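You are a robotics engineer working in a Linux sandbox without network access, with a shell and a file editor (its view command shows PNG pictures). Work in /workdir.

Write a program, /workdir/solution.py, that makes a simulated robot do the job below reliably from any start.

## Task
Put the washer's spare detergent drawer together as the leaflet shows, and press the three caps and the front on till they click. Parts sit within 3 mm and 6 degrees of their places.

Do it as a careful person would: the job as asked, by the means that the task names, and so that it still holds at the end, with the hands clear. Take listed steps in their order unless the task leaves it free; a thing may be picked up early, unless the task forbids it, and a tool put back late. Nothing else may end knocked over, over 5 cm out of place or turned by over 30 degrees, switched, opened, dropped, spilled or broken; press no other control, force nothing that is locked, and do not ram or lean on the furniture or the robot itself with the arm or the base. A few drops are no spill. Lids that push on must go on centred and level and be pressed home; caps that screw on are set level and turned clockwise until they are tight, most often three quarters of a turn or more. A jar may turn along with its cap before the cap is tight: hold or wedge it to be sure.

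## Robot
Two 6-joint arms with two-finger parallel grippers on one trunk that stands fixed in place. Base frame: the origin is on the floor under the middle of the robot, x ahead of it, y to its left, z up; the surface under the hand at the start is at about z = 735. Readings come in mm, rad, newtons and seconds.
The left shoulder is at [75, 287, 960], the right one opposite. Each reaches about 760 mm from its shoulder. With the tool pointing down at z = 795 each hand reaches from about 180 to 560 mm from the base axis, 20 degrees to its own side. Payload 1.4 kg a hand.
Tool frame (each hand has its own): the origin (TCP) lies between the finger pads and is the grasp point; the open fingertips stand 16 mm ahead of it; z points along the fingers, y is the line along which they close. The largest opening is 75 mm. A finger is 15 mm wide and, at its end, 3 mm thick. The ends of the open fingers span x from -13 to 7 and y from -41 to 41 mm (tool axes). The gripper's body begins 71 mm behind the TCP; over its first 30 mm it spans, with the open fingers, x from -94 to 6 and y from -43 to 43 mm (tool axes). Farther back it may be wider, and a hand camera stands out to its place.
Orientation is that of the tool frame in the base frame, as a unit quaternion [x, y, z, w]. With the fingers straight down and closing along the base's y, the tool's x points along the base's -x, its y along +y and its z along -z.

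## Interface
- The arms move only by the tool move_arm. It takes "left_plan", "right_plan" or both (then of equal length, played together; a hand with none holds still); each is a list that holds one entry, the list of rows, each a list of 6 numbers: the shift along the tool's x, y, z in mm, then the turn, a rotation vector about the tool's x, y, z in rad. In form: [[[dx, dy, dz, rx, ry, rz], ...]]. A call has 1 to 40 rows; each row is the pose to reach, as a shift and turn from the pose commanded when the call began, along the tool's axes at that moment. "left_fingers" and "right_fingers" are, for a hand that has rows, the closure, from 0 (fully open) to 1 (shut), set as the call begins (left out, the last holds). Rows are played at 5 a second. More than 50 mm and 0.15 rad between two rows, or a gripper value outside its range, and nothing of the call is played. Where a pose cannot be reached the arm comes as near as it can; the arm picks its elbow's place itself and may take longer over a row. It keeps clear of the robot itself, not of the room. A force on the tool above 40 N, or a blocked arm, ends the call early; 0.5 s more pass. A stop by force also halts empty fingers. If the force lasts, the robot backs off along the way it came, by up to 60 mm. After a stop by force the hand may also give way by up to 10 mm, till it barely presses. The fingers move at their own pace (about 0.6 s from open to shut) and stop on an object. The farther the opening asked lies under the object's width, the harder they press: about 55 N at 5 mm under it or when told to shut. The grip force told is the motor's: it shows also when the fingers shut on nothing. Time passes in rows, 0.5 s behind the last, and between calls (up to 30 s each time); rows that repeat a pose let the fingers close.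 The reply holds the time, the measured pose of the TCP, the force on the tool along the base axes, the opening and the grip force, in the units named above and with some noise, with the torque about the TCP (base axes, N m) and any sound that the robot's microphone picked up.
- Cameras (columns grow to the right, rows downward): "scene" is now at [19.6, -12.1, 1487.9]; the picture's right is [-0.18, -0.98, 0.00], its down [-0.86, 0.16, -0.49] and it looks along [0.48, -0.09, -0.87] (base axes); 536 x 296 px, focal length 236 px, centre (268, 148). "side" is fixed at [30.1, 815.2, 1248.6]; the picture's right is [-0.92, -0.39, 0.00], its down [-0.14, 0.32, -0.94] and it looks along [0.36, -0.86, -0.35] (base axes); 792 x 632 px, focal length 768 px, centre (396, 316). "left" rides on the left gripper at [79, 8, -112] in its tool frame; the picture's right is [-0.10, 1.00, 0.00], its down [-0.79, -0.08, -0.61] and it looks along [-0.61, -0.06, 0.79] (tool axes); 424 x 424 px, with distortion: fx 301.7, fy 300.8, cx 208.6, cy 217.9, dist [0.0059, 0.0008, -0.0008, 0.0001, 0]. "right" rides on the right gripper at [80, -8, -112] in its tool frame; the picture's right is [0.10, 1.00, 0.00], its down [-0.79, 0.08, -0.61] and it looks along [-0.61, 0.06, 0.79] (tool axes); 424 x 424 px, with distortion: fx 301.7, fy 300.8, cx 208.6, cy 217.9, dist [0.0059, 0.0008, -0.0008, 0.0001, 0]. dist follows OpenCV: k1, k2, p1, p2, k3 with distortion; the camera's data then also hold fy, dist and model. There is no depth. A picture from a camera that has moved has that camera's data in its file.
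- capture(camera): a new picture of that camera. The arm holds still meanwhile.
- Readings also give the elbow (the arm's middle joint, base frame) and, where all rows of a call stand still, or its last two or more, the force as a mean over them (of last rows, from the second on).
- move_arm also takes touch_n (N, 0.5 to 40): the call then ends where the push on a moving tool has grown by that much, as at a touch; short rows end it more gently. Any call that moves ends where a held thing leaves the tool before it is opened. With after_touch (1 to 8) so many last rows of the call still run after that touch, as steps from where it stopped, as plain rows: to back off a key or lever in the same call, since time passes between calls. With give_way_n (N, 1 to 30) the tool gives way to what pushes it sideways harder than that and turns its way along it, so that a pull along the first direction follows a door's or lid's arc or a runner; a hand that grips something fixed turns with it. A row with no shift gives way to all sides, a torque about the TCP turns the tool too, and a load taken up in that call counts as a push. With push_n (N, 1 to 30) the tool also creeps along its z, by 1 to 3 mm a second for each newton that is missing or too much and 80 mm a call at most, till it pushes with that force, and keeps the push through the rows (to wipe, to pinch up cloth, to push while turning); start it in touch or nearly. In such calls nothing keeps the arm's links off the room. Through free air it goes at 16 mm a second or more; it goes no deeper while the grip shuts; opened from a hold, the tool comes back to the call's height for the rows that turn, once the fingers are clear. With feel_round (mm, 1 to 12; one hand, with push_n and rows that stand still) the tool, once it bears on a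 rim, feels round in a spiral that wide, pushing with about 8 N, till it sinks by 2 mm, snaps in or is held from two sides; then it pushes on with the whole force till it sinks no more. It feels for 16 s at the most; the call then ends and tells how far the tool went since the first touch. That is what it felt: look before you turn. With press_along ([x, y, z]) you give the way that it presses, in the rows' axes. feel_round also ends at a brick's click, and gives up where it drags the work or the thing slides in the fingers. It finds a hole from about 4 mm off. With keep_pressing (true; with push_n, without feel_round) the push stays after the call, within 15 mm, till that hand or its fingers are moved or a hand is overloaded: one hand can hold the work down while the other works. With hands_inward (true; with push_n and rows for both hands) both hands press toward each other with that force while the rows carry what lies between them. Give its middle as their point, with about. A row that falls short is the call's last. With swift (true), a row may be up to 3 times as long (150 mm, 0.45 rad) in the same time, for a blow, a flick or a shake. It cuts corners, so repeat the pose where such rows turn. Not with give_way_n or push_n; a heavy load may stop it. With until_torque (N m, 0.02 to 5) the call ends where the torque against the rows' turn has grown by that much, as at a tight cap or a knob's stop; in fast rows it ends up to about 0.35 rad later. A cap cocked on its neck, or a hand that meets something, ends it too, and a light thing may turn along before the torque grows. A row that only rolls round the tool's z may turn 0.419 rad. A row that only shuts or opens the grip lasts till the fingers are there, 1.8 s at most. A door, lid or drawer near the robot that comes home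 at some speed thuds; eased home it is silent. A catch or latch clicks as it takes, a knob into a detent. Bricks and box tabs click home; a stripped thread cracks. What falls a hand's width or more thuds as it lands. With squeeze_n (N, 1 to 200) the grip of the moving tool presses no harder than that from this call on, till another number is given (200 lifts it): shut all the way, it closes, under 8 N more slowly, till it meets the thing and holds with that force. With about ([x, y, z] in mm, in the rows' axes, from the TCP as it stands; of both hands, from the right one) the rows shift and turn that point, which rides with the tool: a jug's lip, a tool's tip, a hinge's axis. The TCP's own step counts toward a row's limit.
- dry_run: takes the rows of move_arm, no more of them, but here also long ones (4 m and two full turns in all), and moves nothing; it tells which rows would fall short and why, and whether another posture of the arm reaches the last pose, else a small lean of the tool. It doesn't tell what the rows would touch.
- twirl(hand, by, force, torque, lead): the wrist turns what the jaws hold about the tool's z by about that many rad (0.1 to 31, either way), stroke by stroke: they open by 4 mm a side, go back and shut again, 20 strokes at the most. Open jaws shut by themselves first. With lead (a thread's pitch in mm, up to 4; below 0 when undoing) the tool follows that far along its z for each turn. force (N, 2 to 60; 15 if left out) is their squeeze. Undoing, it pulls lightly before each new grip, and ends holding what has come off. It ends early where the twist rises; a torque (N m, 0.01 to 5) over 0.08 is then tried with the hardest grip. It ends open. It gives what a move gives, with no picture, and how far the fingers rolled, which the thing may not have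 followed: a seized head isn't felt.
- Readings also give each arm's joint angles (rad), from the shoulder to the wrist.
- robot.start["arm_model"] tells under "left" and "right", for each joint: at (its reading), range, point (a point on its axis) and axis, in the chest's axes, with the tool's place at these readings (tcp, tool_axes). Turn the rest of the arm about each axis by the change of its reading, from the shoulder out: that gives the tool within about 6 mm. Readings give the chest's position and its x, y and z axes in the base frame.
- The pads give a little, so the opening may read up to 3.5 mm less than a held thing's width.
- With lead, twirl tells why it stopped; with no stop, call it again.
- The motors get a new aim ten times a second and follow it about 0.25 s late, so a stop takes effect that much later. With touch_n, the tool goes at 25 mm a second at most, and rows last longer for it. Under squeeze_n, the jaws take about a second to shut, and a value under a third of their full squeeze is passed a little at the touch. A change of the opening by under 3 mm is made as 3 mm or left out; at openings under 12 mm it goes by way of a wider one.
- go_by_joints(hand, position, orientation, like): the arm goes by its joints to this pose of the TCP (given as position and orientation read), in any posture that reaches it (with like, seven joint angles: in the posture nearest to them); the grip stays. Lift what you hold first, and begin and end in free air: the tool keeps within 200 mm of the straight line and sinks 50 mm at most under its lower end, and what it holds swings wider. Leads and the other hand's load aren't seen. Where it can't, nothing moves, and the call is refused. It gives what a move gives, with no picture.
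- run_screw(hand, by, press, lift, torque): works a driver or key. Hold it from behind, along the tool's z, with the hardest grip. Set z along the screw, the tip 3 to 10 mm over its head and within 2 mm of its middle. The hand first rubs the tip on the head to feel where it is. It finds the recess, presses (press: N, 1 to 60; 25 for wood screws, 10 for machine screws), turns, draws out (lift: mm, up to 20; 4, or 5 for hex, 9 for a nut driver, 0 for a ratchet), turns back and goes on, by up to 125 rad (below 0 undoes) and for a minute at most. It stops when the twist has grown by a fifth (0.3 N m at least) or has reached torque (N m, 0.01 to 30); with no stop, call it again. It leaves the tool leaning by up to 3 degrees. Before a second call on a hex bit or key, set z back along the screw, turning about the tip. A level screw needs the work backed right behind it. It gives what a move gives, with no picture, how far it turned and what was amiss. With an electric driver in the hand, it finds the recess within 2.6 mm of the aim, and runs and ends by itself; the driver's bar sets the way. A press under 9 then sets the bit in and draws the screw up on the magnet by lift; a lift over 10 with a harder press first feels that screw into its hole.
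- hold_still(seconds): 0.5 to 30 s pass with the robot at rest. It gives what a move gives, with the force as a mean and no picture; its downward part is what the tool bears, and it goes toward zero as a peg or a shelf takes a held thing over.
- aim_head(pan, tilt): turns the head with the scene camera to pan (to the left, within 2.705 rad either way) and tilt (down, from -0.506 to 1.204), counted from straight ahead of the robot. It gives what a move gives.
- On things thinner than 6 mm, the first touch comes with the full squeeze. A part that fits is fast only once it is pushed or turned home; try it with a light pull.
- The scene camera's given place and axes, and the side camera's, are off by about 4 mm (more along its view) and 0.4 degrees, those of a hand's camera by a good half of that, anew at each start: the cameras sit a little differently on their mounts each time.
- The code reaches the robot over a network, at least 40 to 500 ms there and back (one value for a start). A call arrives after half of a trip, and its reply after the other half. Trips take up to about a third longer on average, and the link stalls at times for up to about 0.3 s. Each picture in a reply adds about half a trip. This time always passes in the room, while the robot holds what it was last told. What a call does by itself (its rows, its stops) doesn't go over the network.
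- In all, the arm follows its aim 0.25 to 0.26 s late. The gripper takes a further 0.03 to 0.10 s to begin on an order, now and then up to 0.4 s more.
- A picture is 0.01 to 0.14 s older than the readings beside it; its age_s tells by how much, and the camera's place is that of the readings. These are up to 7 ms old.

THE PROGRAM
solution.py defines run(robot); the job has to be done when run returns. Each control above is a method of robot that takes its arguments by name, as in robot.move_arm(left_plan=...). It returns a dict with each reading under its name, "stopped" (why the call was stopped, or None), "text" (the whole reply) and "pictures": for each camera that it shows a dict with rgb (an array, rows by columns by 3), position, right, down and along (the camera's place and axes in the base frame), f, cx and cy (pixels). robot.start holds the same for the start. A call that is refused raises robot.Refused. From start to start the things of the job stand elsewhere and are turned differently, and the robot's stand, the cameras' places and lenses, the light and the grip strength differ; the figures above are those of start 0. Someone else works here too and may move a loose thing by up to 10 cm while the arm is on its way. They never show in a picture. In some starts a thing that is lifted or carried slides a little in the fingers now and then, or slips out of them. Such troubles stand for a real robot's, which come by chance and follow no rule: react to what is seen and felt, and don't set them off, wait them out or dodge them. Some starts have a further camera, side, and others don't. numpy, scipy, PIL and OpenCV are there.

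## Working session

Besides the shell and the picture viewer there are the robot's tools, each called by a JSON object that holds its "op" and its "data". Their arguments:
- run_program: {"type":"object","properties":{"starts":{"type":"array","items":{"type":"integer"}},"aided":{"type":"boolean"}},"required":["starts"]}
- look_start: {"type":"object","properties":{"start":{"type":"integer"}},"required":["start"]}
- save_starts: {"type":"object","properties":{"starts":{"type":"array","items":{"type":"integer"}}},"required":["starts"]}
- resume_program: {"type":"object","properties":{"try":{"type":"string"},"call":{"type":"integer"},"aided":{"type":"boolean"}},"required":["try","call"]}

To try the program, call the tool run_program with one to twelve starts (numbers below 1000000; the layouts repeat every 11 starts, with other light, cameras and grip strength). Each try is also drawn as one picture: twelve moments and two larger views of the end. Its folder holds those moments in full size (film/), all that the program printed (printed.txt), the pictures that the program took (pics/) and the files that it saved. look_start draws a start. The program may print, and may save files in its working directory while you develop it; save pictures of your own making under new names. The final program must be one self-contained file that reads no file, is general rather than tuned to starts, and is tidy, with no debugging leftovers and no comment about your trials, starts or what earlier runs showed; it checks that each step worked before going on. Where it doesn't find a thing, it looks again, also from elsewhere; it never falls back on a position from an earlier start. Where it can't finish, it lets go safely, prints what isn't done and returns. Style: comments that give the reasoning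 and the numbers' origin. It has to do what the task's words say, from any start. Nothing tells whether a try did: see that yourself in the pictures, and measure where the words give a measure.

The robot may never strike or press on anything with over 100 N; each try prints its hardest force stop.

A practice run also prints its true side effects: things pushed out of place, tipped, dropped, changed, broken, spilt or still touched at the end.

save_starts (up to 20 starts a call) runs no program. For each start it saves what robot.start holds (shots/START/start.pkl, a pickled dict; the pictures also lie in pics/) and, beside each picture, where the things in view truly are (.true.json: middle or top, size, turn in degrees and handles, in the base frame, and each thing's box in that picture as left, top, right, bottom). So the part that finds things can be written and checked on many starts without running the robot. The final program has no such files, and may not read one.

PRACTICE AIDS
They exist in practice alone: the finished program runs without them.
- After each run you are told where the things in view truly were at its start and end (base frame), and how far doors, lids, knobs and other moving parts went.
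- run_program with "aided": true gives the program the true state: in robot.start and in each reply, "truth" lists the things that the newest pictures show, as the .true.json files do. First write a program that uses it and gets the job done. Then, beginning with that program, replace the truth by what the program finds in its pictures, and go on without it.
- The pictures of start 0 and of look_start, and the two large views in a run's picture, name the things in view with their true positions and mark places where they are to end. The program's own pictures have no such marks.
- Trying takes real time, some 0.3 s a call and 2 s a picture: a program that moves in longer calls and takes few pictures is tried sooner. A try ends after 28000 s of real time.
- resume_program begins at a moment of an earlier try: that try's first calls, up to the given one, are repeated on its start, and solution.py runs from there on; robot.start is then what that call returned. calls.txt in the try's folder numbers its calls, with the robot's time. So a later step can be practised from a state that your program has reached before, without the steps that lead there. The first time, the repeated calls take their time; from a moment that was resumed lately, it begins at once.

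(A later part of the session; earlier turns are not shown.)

{"op": "run_program", "data": {"starts": [48,49,50,51,52,53,54,55,56,57,58]}}

```text
start 48: the program ran to its end; ended at 1344 s after 545 calls; force stops 0; side effects: none; picture: runs/023_start48/film.png
truly, at the start (base frame, mm): detergent drawer shell middle [456.0, -11.0, 762.0], turned -91.0 degrees; divider middle [415.0, -295.0, 772.0], turned -91.0 degrees; divider middle [414.0, -355.0, 772.0], turned -91.0 degrees; green insert middle [381.0, 210.0, 767.0], turned -14.0 degrees; yellow insert middle [454.0, 390.0, 763.0], turned -106.0 degrees; blue insert middle [600.0, -93.0, 767.0], turned 73.0 degrees; green siphon cap middle [486.0, -369.0, 755.0], turned 89.0 degrees; yellow siphon cap middle [505.0, -297.0, 765.0], turned -91.0 degrees; blue siphon cap middle [523.0, 283.0, 765.0], turned -91.0 degrees; drawer front middle [452.0, -221.0, 770.0], turned -91.0 degrees; washer drawer parts board middle [486.0, -21.0, 745.0], turned -91.0 degrees
truly, at the end (base frame, mm): detergent drawer shell middle [281.0, -18.0, 753.0], turned 95.0 degrees; divider middle [316.0, -70.0, 767.0], turned -85.0 degrees; divider middle [308.0, 14.0, 767.0], turned -85.0 degrees; green insert middle [258.0, -102.0, 762.0], turned -84.0 degrees; yellow insert middle [250.0, -27.0, 762.0], turned 95.0 degrees; blue insert middle [244.0, 47.0, 762.0], turned 95.0 degrees; green siphon cap middle [258.0, -102.0, 778.0], turned 11.0 degrees; yellow siphon cap middle [250.0, -27.0, 778.0], turned -47.0 degrees; blue siphon cap middle [244.0, 47.0, 778.0], turned 87.0 degrees; drawer front middle [269.0, 109.0, 765.0], turned 95.0 degrees; small folded t-shirt middle [308.0, 827.0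, 766.0], turned -89.0 degrees; small folded t-shirt middle [307.0, 830.0, 745.0], turned -91.0 degrees
the left arm halted: stopped in row 7 (left hand): the held thing left the tool; the commanded pose is now the measured one
The drawer is put together.

start 49: the program ran to its end; ended at 1444 s after 667 calls; force stops 0; side effects: none; picture: runs/023_start49/film.png
truly, at the start (base frame, mm): detergent drawer shell middle [434.0, 243.0, 762.0], turned -37.0 degrees; divider middle [478.0, -25.0, 772.0], turned -90.0 degrees; divider middle [478.0, -85.0, 772.0], turned -90.0 degrees; green insert middle [671.0, 260.0, 765.0], turned -74.0 degrees; yellow insert middle [398.0, 622.0, 763.0], turned -59.0 degrees; blue insert middle [524.0, 441.0, 767.0], turned 125.0 degrees; green siphon cap middle [568.0, -85.0, 765.0], turned -90.0 degrees; yellow siphon cap middle [568.0, -25.0, 765.0], turned -90.0 degrees; blue siphon cap middle [572.0, 533.0, 755.0], turned -170.0 degrees; drawer front middle [509.0, 53.0, 761.0], turned -94.0 degrees; washer drawer parts board middle [543.0, 250.0, 745.0], turned -90.0 degrees
truly, at the end (base frame, mm): detergent drawer shell middle [315.0, 15.0, 753.0], turned 99.0 degrees; divider middle [354.0, -35.0, 767.0], turned -81.0 degrees; divider middle [340.0, 49.0, 767.0], turned -81.0 degrees; green insert middle [297.0, -69.0, 762.0], turned -81.0 degrees; yellow insert middle [286.0, 5.0, 762.0], turned 99.0 degrees; blue insert middle [274.0, 79.0, 762.0], turned 99.0 degrees; green siphon cap middle [297.0, -69.0, 778.0], turned 142.0 degrees; yellow siphon cap middle [286.0, 5.0, 778.0], turned 129.0 degrees; blue siphon cap middle [274.0, 79.0, 778.0], turned 54.0 degrees; drawer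 front middle [295.0, 142.0, 765.0], turned 99.0 degrees
the left arm halted: stopped in row 32 (left hand): the held thing left the tool; the commanded pose is now the measured one
The drawer is put together.

start 50: the program ran to its end; ended at 1158 s after 540 calls; force stops 0; side effects: none; picture: runs/023_start50/film.png
truly, at the start (base frame, mm): detergent drawer shell middle [548.0, 6.0, 762.0], turned 79.0 degrees; divider middle [445.0, -269.0, 772.0], turned -88.0 degrees; divider middle [446.0, -329.0, 772.0], turned -88.0 degrees; green insert middle [627.0, 241.0, 765.0], turned -9.0 degrees; yellow insert middle [542.0, 359.0, 767.0], turned -56.0 degrees; blue insert middle [260.0, 265.0, 758.0], turned 69.0 degrees; green siphon cap middle [536.0, -326.0, 765.0], turned -88.0 degrees; yellow siphon cap middle [518.0, -235.0, 755.0], turned 24.0 degrees; blue siphon cap middle [512.0, 234.0, 755.0], turned -71.0 degrees; drawer front middle [478.0, -193.0, 770.0], turned -88.0 degrees; small orange t-shirt middle [501.0, 568.0, 766.0], its own corners (two of the hem, then the upper outer ends) [[469.0, 557.0, 744.0], [495.0, 550.0, 736.0], [559.0, 482.0, 736.0], [474.0, 668.0, 737.0]], the middle of its top edge [545.0, 585.0, 737.0], 21% lying open; small folded t-shirt middle [308.0, 827.0, 766.0], turned -89.0 degrees; small folded t-shirt middle [307.0, 830.0, 745.0], turned -91.0 degrees
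truly, at the end (base frame, mm): detergent drawer shell middle [284.0, 3.0, 753.0], turned 86.0 degrees; divider middle [311.0, -54.0, 767.0], turned -94.0 degrees; divider middle [316.0, 31.0, 767.0], turned -94.0 degrees; green insert middle [248.0, -76.0, 762.0], turned 87.0 degrees; yellow insert middle [253.0, 0.0, 762.0], turned -94.0 degrees; blue insert middle [257.0, 74.0, 762.0], turned -93.0 degrees; green siphon cap middle [248.0, -76.0, 778.0], turned 101.0 degrees; yellow siphon cap middle [253.0, 0.0, 778.0], turned 76.0 degrees; blue siphon cap middle [257.0, 74.0, 778.0], turned 97.0 degrees; drawer front middle [292.0, 131.0, 765.0], turned 86.0 degrees; small folded t-shirt middle [308.0, 827.0, 766.0], turned -89.0 degrees; small folded t-shirt middle [307.0, 830.0, 745.0], turned -91.0 degrees
The drawer is put together.

start 51: the program ran to its end; ended at 1392 s after 612 calls; force stops 0; side effects: none; picture: runs/023_start51/film.png
truly, at the start (base frame, mm): detergent drawer shell middle [504.0, 154.0, 762.0], turned -9.0 degrees; divider middle [498.0, -124.0, 772.0], turned -87.0 degrees; divider middle [501.0, -184.0, 772.0], turned -87.0 degrees; green insert middle [636.0, 313.0, 767.0], turned 71.0 degrees; yellow insert middle [461.0, 503.0, 767.0], turned -175.0 degrees; blue insert middle [641.0, 469.0, 767.0], turned 92.0 degrees; green siphon cap middle [590.0, -288.0, 745.0], turned -85.0 degrees; yellow siphon cap middle [588.0, -120.0, 765.0], turned -87.0 degrees; blue siphon cap middle [553.0, 379.0, 755.0], turned 132.0 degrees; drawer front middle [530.0, -47.0, 770.0], turned -87.0 degrees
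truly, at the end (base frame, mm): detergent drawer shell middle [319.0, 6.0, 753.0], turned -90.0 degrees; divider middle [288.0, 61.0, 767.0], turned -90.0 degrees; divider middle [288.0, -25.0, 767.0], turned -90.0 degrees; green insert middle [350.0, 87.0, 762.0], turned 90.0 degrees; yellow insert middle [349.0, 12.0, 762.0], turned 90.0 degrees; blue insert middle [349.0, -63.0, 762.0], turned 90.0 degrees; green siphon cap middle [350.0, 87.0, 778.0], turned 126.0 degrees; yellow siphon cap middle [349.0, 12.0, 778.0], turned -77.0 degrees; blue siphon cap middle [349.0, -63.0, 778.0], turned 125.0 degrees; drawer front middle [318.0, -123.0, 765.0], turned -90.0 degrees
The drawer is put together.

start 52: the program ran to its end; ended at 1433 s after 567 calls; force stops 0; side effects: none; picture: runs/023_start52/film.png
truly, at the start (base frame, mm): detergent drawer shell middle [588.0, 43.0, 762.0], turned 74.0 degrees; divider middle [487.0, -229.0, 772.0], turned -92.0 degrees; divider middle [485.0, -289.0, 772.0], turned -92.0 degrees; green insert middle [370.0, 200.0, 758.0], turned -175.0 degrees; yellow insert middle [324.0, 374.0, 758.0], turned -162.0 degrees; blue insert middle [521.0, 442.0, 764.0], turned -82.0 degrees; green siphon cap middle [573.0, -359.0, 745.0], turned -168.0 degrees; yellow siphon cap middle [577.0, -231.0, 765.0], turned -92.0 degrees; blue siphon cap middle [596.0, 293.0, 755.0], turned 90.0 degrees; drawer front middle [524.0, -155.0, 770.0], turned -92.0 degrees; washer drawer parts board middle [560.0, 44.0, 745.0], turned -92.0 degrees
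truly, at the end (base frame, mm): detergent drawer shell middle [294.0, 5.0, 753.0], turned 84.0 degrees; divider middle [318.0, -53.0, 767.0], turned -96.0 degrees; divider middle [326.0, 32.0, 767.0], turned -95.0 degrees; green insert middle [255.0, -72.0, 762.0], turned 85.0 degrees; yellow insert middle [262.0, 3.0, 762.0], turned 85.0 degrees; blue insert middle [269.0, 78.0, 762.0], turned -96.0 degrees; green siphon cap middle [255.0, -72.0, 778.0], turned -19.0 degrees; yellow siphon cap middle [262.0, 3.0, 778.0], turned 114.0 degrees; blue siphon cap middle [269.0, 78.0, 778.0], turned -112.0 degrees; drawer front middle [306.0, 133.0, 765.0], turned 85.0 degrees
The drawer is put together.

start 53: the program ran to its end; ended at 1214 s after 584 calls; force stops 0; side effects: none; picture: runs/023_start53/film.png
truly, at the start (base frame, mm): detergent drawer shell middle [578.0, 38.0, 762.0], turned 5.0 degrees; divider middle [478.0, -225.0, 772.0], turned -90.0 degrees; divider middle [478.0, -285.0, 772.0], turned -90.0 degrees; green insert middle [393.0, 144.0, 763.0], turned 19.0 degrees; yellow insert middle [342.0, 412.0, 758.0], turned -122.0 degrees; blue insert middle [261.0, 156.0, 758.0], turned -48.0 degrees; green siphon cap middle [578.0, -298.0, 755.0], turned 24.0 degrees; yellow siphon cap middle [568.0, -225.0, 765.0], turned -90.0 degrees; blue siphon cap middle [591.0, 315.0, 754.0], turned 60.0 degrees; drawer front middle [543.0, -125.0, 761.0], turned -36.0 degrees; washer drawer parts board middle [543.0, 50.0, 745.0], turned -90.0 degrees
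truly, at the end (base frame, mm): detergent drawer shell middle [327.0, -36.0, 753.0], turned -88.0 degrees; divider middle [295.0, 18.0, 767.0], turned -88.0 degrees; divider middle [298.0, -67.0, 767.0], turned -88.0 degrees; green insert middle [356.0, 46.0, 762.0], turned -88.0 degrees; yellow insert middle [358.0, -29.0, 762.0], turned 92.0 degrees; blue insert middle [360.0, -105.0, 762.0], turned 92.0 degrees; green siphon cap middle [356.0, 46.0, 778.0], turned 117.0 degrees; yellow siphon cap middle [358.0, -29.0, 778.0], turned -46.0 degrees; blue siphon cap middle [360.0, -105.0, 778.0], turned -117.0 degrees; drawer front middle [331.0, -164.0, 765.0], turned -88.0 degrees
The drawer is put together.

start 54: the program ran to its end; ended at 1733 s after 724 calls; force stops 0; side effects: none; picture: runs/023_start54/film.png
truly, at the start (base frame, mm): detergent drawer shell middle [588.0, 40.0, 762.0], turned 3.0 degrees; divider middle [470.0, -214.0, 772.0], turned -93.0 degrees; divider middle [466.0, -273.0, 772.0], turned -93.0 degrees; green insert middle [511.0, 259.0, 767.0], turned 2.0 degrees; yellow insert middle [551.0, 431.0, 767.0], turned 178.0 degrees; blue insert middle [668.0, 239.0, 767.0], turned -76.0 degrees; green siphon cap middle [545.0, -304.0, 755.0], turned 88.0 degrees; yellow siphon cap middle [560.0, -219.0, 765.0], turned -93.0 degrees; blue siphon cap middle [590.0, 272.0, 755.0], turned -29.0 degrees; drawer front middle [498.0, -141.0, 761.0], turned -68.0 degrees; small orange t-shirt middle [551.0, 618.0, 766.0], its own corners (two of the hem, then the upper outer ends) [[519.0, 607.0, 744.0], [545.0, 600.0, 736.0], [609.0, 532.0, 736.0], [524.0, 718.0, 737.0]], the middle of its top edge [595.0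, 635.0, 737.0], 21% lying open
truly, at the end (base frame, mm): detergent drawer shell middle [329.0, 3.0, 753.0], turned -89.0 degrees; divider middle [298.0, 57.0, 767.0], turned -89.0 degrees; divider middle [299.0, -28.0, 767.0], turned -89.0 degrees; green insert middle [357.0, 85.0, 762.0], turned -88.0 degrees; yellow insert middle [359.0, 10.0, 762.0], turned 91.0 degrees; blue insert middle [361.0, -65.0, 762.0], turned -89.0 degrees; green siphon cap middle [357.0, 85.0, 778.0], turned 126.0 degrees; yellow siphon cap middle [359.0, 10.0, 778.0], turned 148.0 degrees; blue siphon cap middle [361.0, -65.0, 778.0], turned -152.0 degrees; drawer front middle [332.0, -125.0, 765.0], turned -89.0 degrees
the first divider won't go in
The drawer is put together.

start 55: the program ran to its end; ended at 1250 s after 605 calls; force stops 0; side effects: none; picture: runs/023_start55/film.png
truly, at the start (base frame, mm): detergent drawer shell middle [445.0, -33.0, 762.0], turned -81.0 degrees; divider middle [454.0, -320.0, 772.0], turned -81.0 degrees; divider middle [463.0, -380.0, 772.0], turned -81.0 degrees; green insert middle [433.0, 139.0, 767.0], turned -148.0 degrees; yellow insert middle [373.0, 229.0, 767.0], turned -90.0 degrees; blue insert middle [556.0, 261.0, 766.0], turned 158.0 degrees; green siphon cap middle [533.0, -504.0, 745.0], turned -20.0 degrees; yellow siphon cap middle [542.0, -306.0, 765.0], turned -81.0 degrees; blue siphon cap middle [459.0, 267.0, 765.0], turned -81.0 degrees; drawer front middle [511.0, -208.0, 761.0], turned -79.0 degrees; washer drawer parts board middle [476.0, -39.0, 745.0], turned -81.0 degrees
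truly, at the end (base frame, mm): detergent drawer shell middle [272.0, -54.0, 753.0], turned 99.0 degrees; divider middle [310.0, -104.0, 767.0], turned -81.0 degrees; divider middle [298.0, -20.0, 767.0], turned -81.0 degrees; green insert middle [255.0, -139.0, 762.0], turned 99.0 degrees; yellow insert middle [243.0, -65.0, 762.0], turned 99.0 degrees; blue insert middle [231.0, 9.0, 762.0], turned 99.0 degrees; green siphon cap middle [255.0, -139.0, 778.0], turned 134.0 degrees; yellow siphon cap middle [243.0, -65.0, 778.0], turned 118.0 degrees; blue siphon cap middle [231.0, 9.0, 778.0], turned -161.0 degrees; drawer front middle [252.0, 73.0, 765.0], turned 99.0 degrees; small folded t-shirt middle [308.0, 777.0, 766.0], turned -89.0 degrees; small folded t-shirt middle [307.0, 780.0, 745.0], turned -91.0 degrees
the left arm halted: stopped in row 9 (left hand): the held thing left the tool; the commanded pose is now the measured one
the left arm halted: stopped in row 6 (left hand): the held thing left the tool; the commanded pose is now the measured one
The drawer is put together.

start 56: the program ran to its end; ended at 1320 s after 605 calls; force stops 0; side effects: none; picture: runs/023_start56/film.png
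truly, at the start (base frame, mm): detergent drawer shell middle [515.0, -128.0, 762.0], turned -90.0 degrees; divider middle [480.0, -413.0, 772.0], turned -90.0 degrees; divider middle [480.0, -473.0, 772.0], turned -90.0 degrees; green insert middle [371.0, -233.0, 758.0], turned 152.0 degrees; yellow insert middle [562.0, 63.0, 767.0], turned -32.0 degrees; blue insert middle [659.0, 74.0, 767.0], turned 2.0 degrees; green siphon cap middle [585.0, -564.0, 745.0], turned -2.0 degrees; yellow siphon cap middle [570.0, -413.0, 765.0], turned -90.0 degrees; blue siphon cap middle [559.0, 168.0, 755.0], turned 62.0 degrees; drawer front middle [513.0, -350.0, 761.0], turned -82.0 degrees; small orange t-shirt middle [551.0, 418.0, 766.0], its own corners (two of the hem, then the upper outer ends) [[519.0, 407.0, 744.0], [545.0, 400.0, 736.0], [609.0, 332.0, 736.0], [524.0, 518.0, 737.0]], the middle of its top edge [595.0, 435.0, 737.0], 21% lying open; small folded t-shirt middle [358.0, 677.0, 766.0], turned -89.0 degrees; small folded t-shirt middle [357.0, 680.0, 745.0], turned -91.0 degrees
truly, at the end (base frame, mm): detergent drawer shell middle [312.0, -8.0, 753.0], turned -84.0 degrees; divider middle [276.0, 43.0, 767.0], turned -84.0 degrees; divider middle [285.0, -41.0, 767.0], turned -84.0 degrees; green insert middle [333.0, 75.0, 762.0], turned -84.0 degrees; yellow insert middle [341.0, 0.0, 762.0], turned -84.0 degrees; blue insert middle [350.0, -74.0, 762.0], turned 96.0 degrees; green siphon cap middle [333.0, 75.0, 778.0], turned 150.0 degrees; yellow siphon cap middle [341.0, 0.0, 778.0], turned -36.0 degrees; blue siphon cap middle [350.0, -74.0, 778.0], turned -13.0 degrees; drawer front middle [325.0, -136.0, 765.0], turned -84.0 degrees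; small folded t-shirt middle [358.0, 677.0, 766.0], turned -89.0 degrees; small folded t-shirt middle [357.0, 680.0, 745.0], turned -91.0 degrees
truly, parts that move: brown card box back wall turns from 90 (shut) to 0 (open) degrees: -0 at the start, -0 to -0 on the way, -0 at the end; brown card box lid turns from 90 (shut) to 0 (open) degrees: 0 at the start, 0 to 0 on the way, 0 at the end
The drawer is put together.

start 57: the program ran to its end; ended at 1483 s after 681 calls; force stops 0; side effects: none; picture: runs/023_start57/film.png
truly, at the start (base frame, mm): detergent drawer shell middle [442.0, 236.0, 762.0], turned -12.0 degrees; divider middle [477.0, -36.0, 772.0], turned -90.0 degrees; divider middle [477.0, -96.0, 772.0], turned -90.0 degrees; green insert middle [485.0, 441.0, 767.0], turned 19.0 degrees; yellow insert middle [433.0, 593.0, 767.0], turned -122.0 degrees; blue insert middle [667.0, 374.0, 765.0], turned -19.0 degrees; green siphon cap middle [552.0, -201.0, 745.0], turned -65.0 degrees; yellow siphon cap middle [567.0, -35.0, 765.0], turned -90.0 degrees; blue siphon cap middle [568.0, 545.0, 765.0], turned -90.0 degrees; drawer front middle [514.0, 39.0, 761.0], turned -128.0 degrees; washer drawer parts board middle [540.0, 240.0, 745.0], turned -90.0 degrees
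truly, at the end (base frame, mm): detergent drawer shell middle [314.0, 22.0, 753.0], turned 84.0 degrees; divider middle [339.0, -36.0, 767.0], turned -96.0 degrees; divider middle [348.0, 49.0, 767.0], turned -96.0 degrees; green insert middle [276.0, -55.0, 762.0], turned -96.0 degrees; yellow insert middle [283.0, 20.0, 762.0], turned 84.0 degrees; blue insert middle [291.0, 94.0, 762.0], turned -96.0 degrees; green siphon cap middle [276.0, -55.0, 778.0], turned -63.0 degrees; yellow siphon cap middle [283.0, 20.0, 778.0], turned 7.0 degrees; blue siphon cap middle [291.0, 94.0, 778.0], turned 88.0 degrees; drawer front middle [327.0, 150.0, 765.0], turned 84.0 degrees
the left arm halted: stopped in row 8 (left hand): the held thing left the tool; the commanded pose is now the measured one
The drawer is put together.

start 58: the program ran to its end; ended at 1323 s after 611 calls; force stops 0; side effects: none; picture: runs/023_start58/film.png
truly, at the start (base frame, mm): detergent drawer shell middle [453.0, -54.0, 762.0], turned -86.0 degrees; divider middle [437.0, -341.0, 772.0], turned -86.0 degrees; divider middle [441.0, -400.0, 772.0], turned -86.0 degrees; green insert middle [591.0, 0.0, 767.0], turned 137.0 degrees; yellow insert middle [433.0, 187.0, 767.0], turned 9.0 degrees; blue insert middle [582.0, 206.0, 767.0], turned -144.0 degrees; green siphon cap middle [541.0, -433.0, 755.0], turned -177.0 degrees; yellow siphon cap middle [527.0, -335.0, 765.0], turned -86.0 degrees; blue siphon cap middle [494.0, 244.0, 765.0], turned -86.0 degrees; drawer front middle [467.0, -263.0, 770.0], turned -86.0 degrees; washer drawer parts board middle [484.0, -62.0, 745.0], turned -86.0 degrees
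truly, at the end (base frame, mm): detergent drawer shell middle [262.0, 12.0, 753.0], turned 97.0 degrees; divider middle [299.0, -39.0, 767.0], turned -83.0 degrees; divider middle [289.0, 46.0, 767.0], turned -83.0 degrees; green insert middle [242.0, -72.0, 762.0], turned 97.0 degrees; yellow insert middle [232.0, 3.0, 762.0], turned -83.0 degrees; blue insert middle [224.0, 76.0, 762.0], turned 97.0 degrees; green siphon cap middle [242.0, -72.0, 778.0], turned 61.0 degrees; yellow siphon cap middle [232.0, 3.0, 778.0], turned -86.0 degrees; blue siphon cap middle [224.0, 76.0, 778.0], turned -125.0 degrees; drawer front middle [246.0, 139.0, 765.0], turned 97.0 degrees; small folded t-shirt middle [308.0, 777.0, 766.0], turned -89.0 degrees; small folded t-shirt middle [307.0, 780.0, 745.0], turned -91.0 degrees
the left arm halted: stopped in row 7 (left hand): the held thing left the tool; the commanded pose is now the measured one
The drawer is put together.
```

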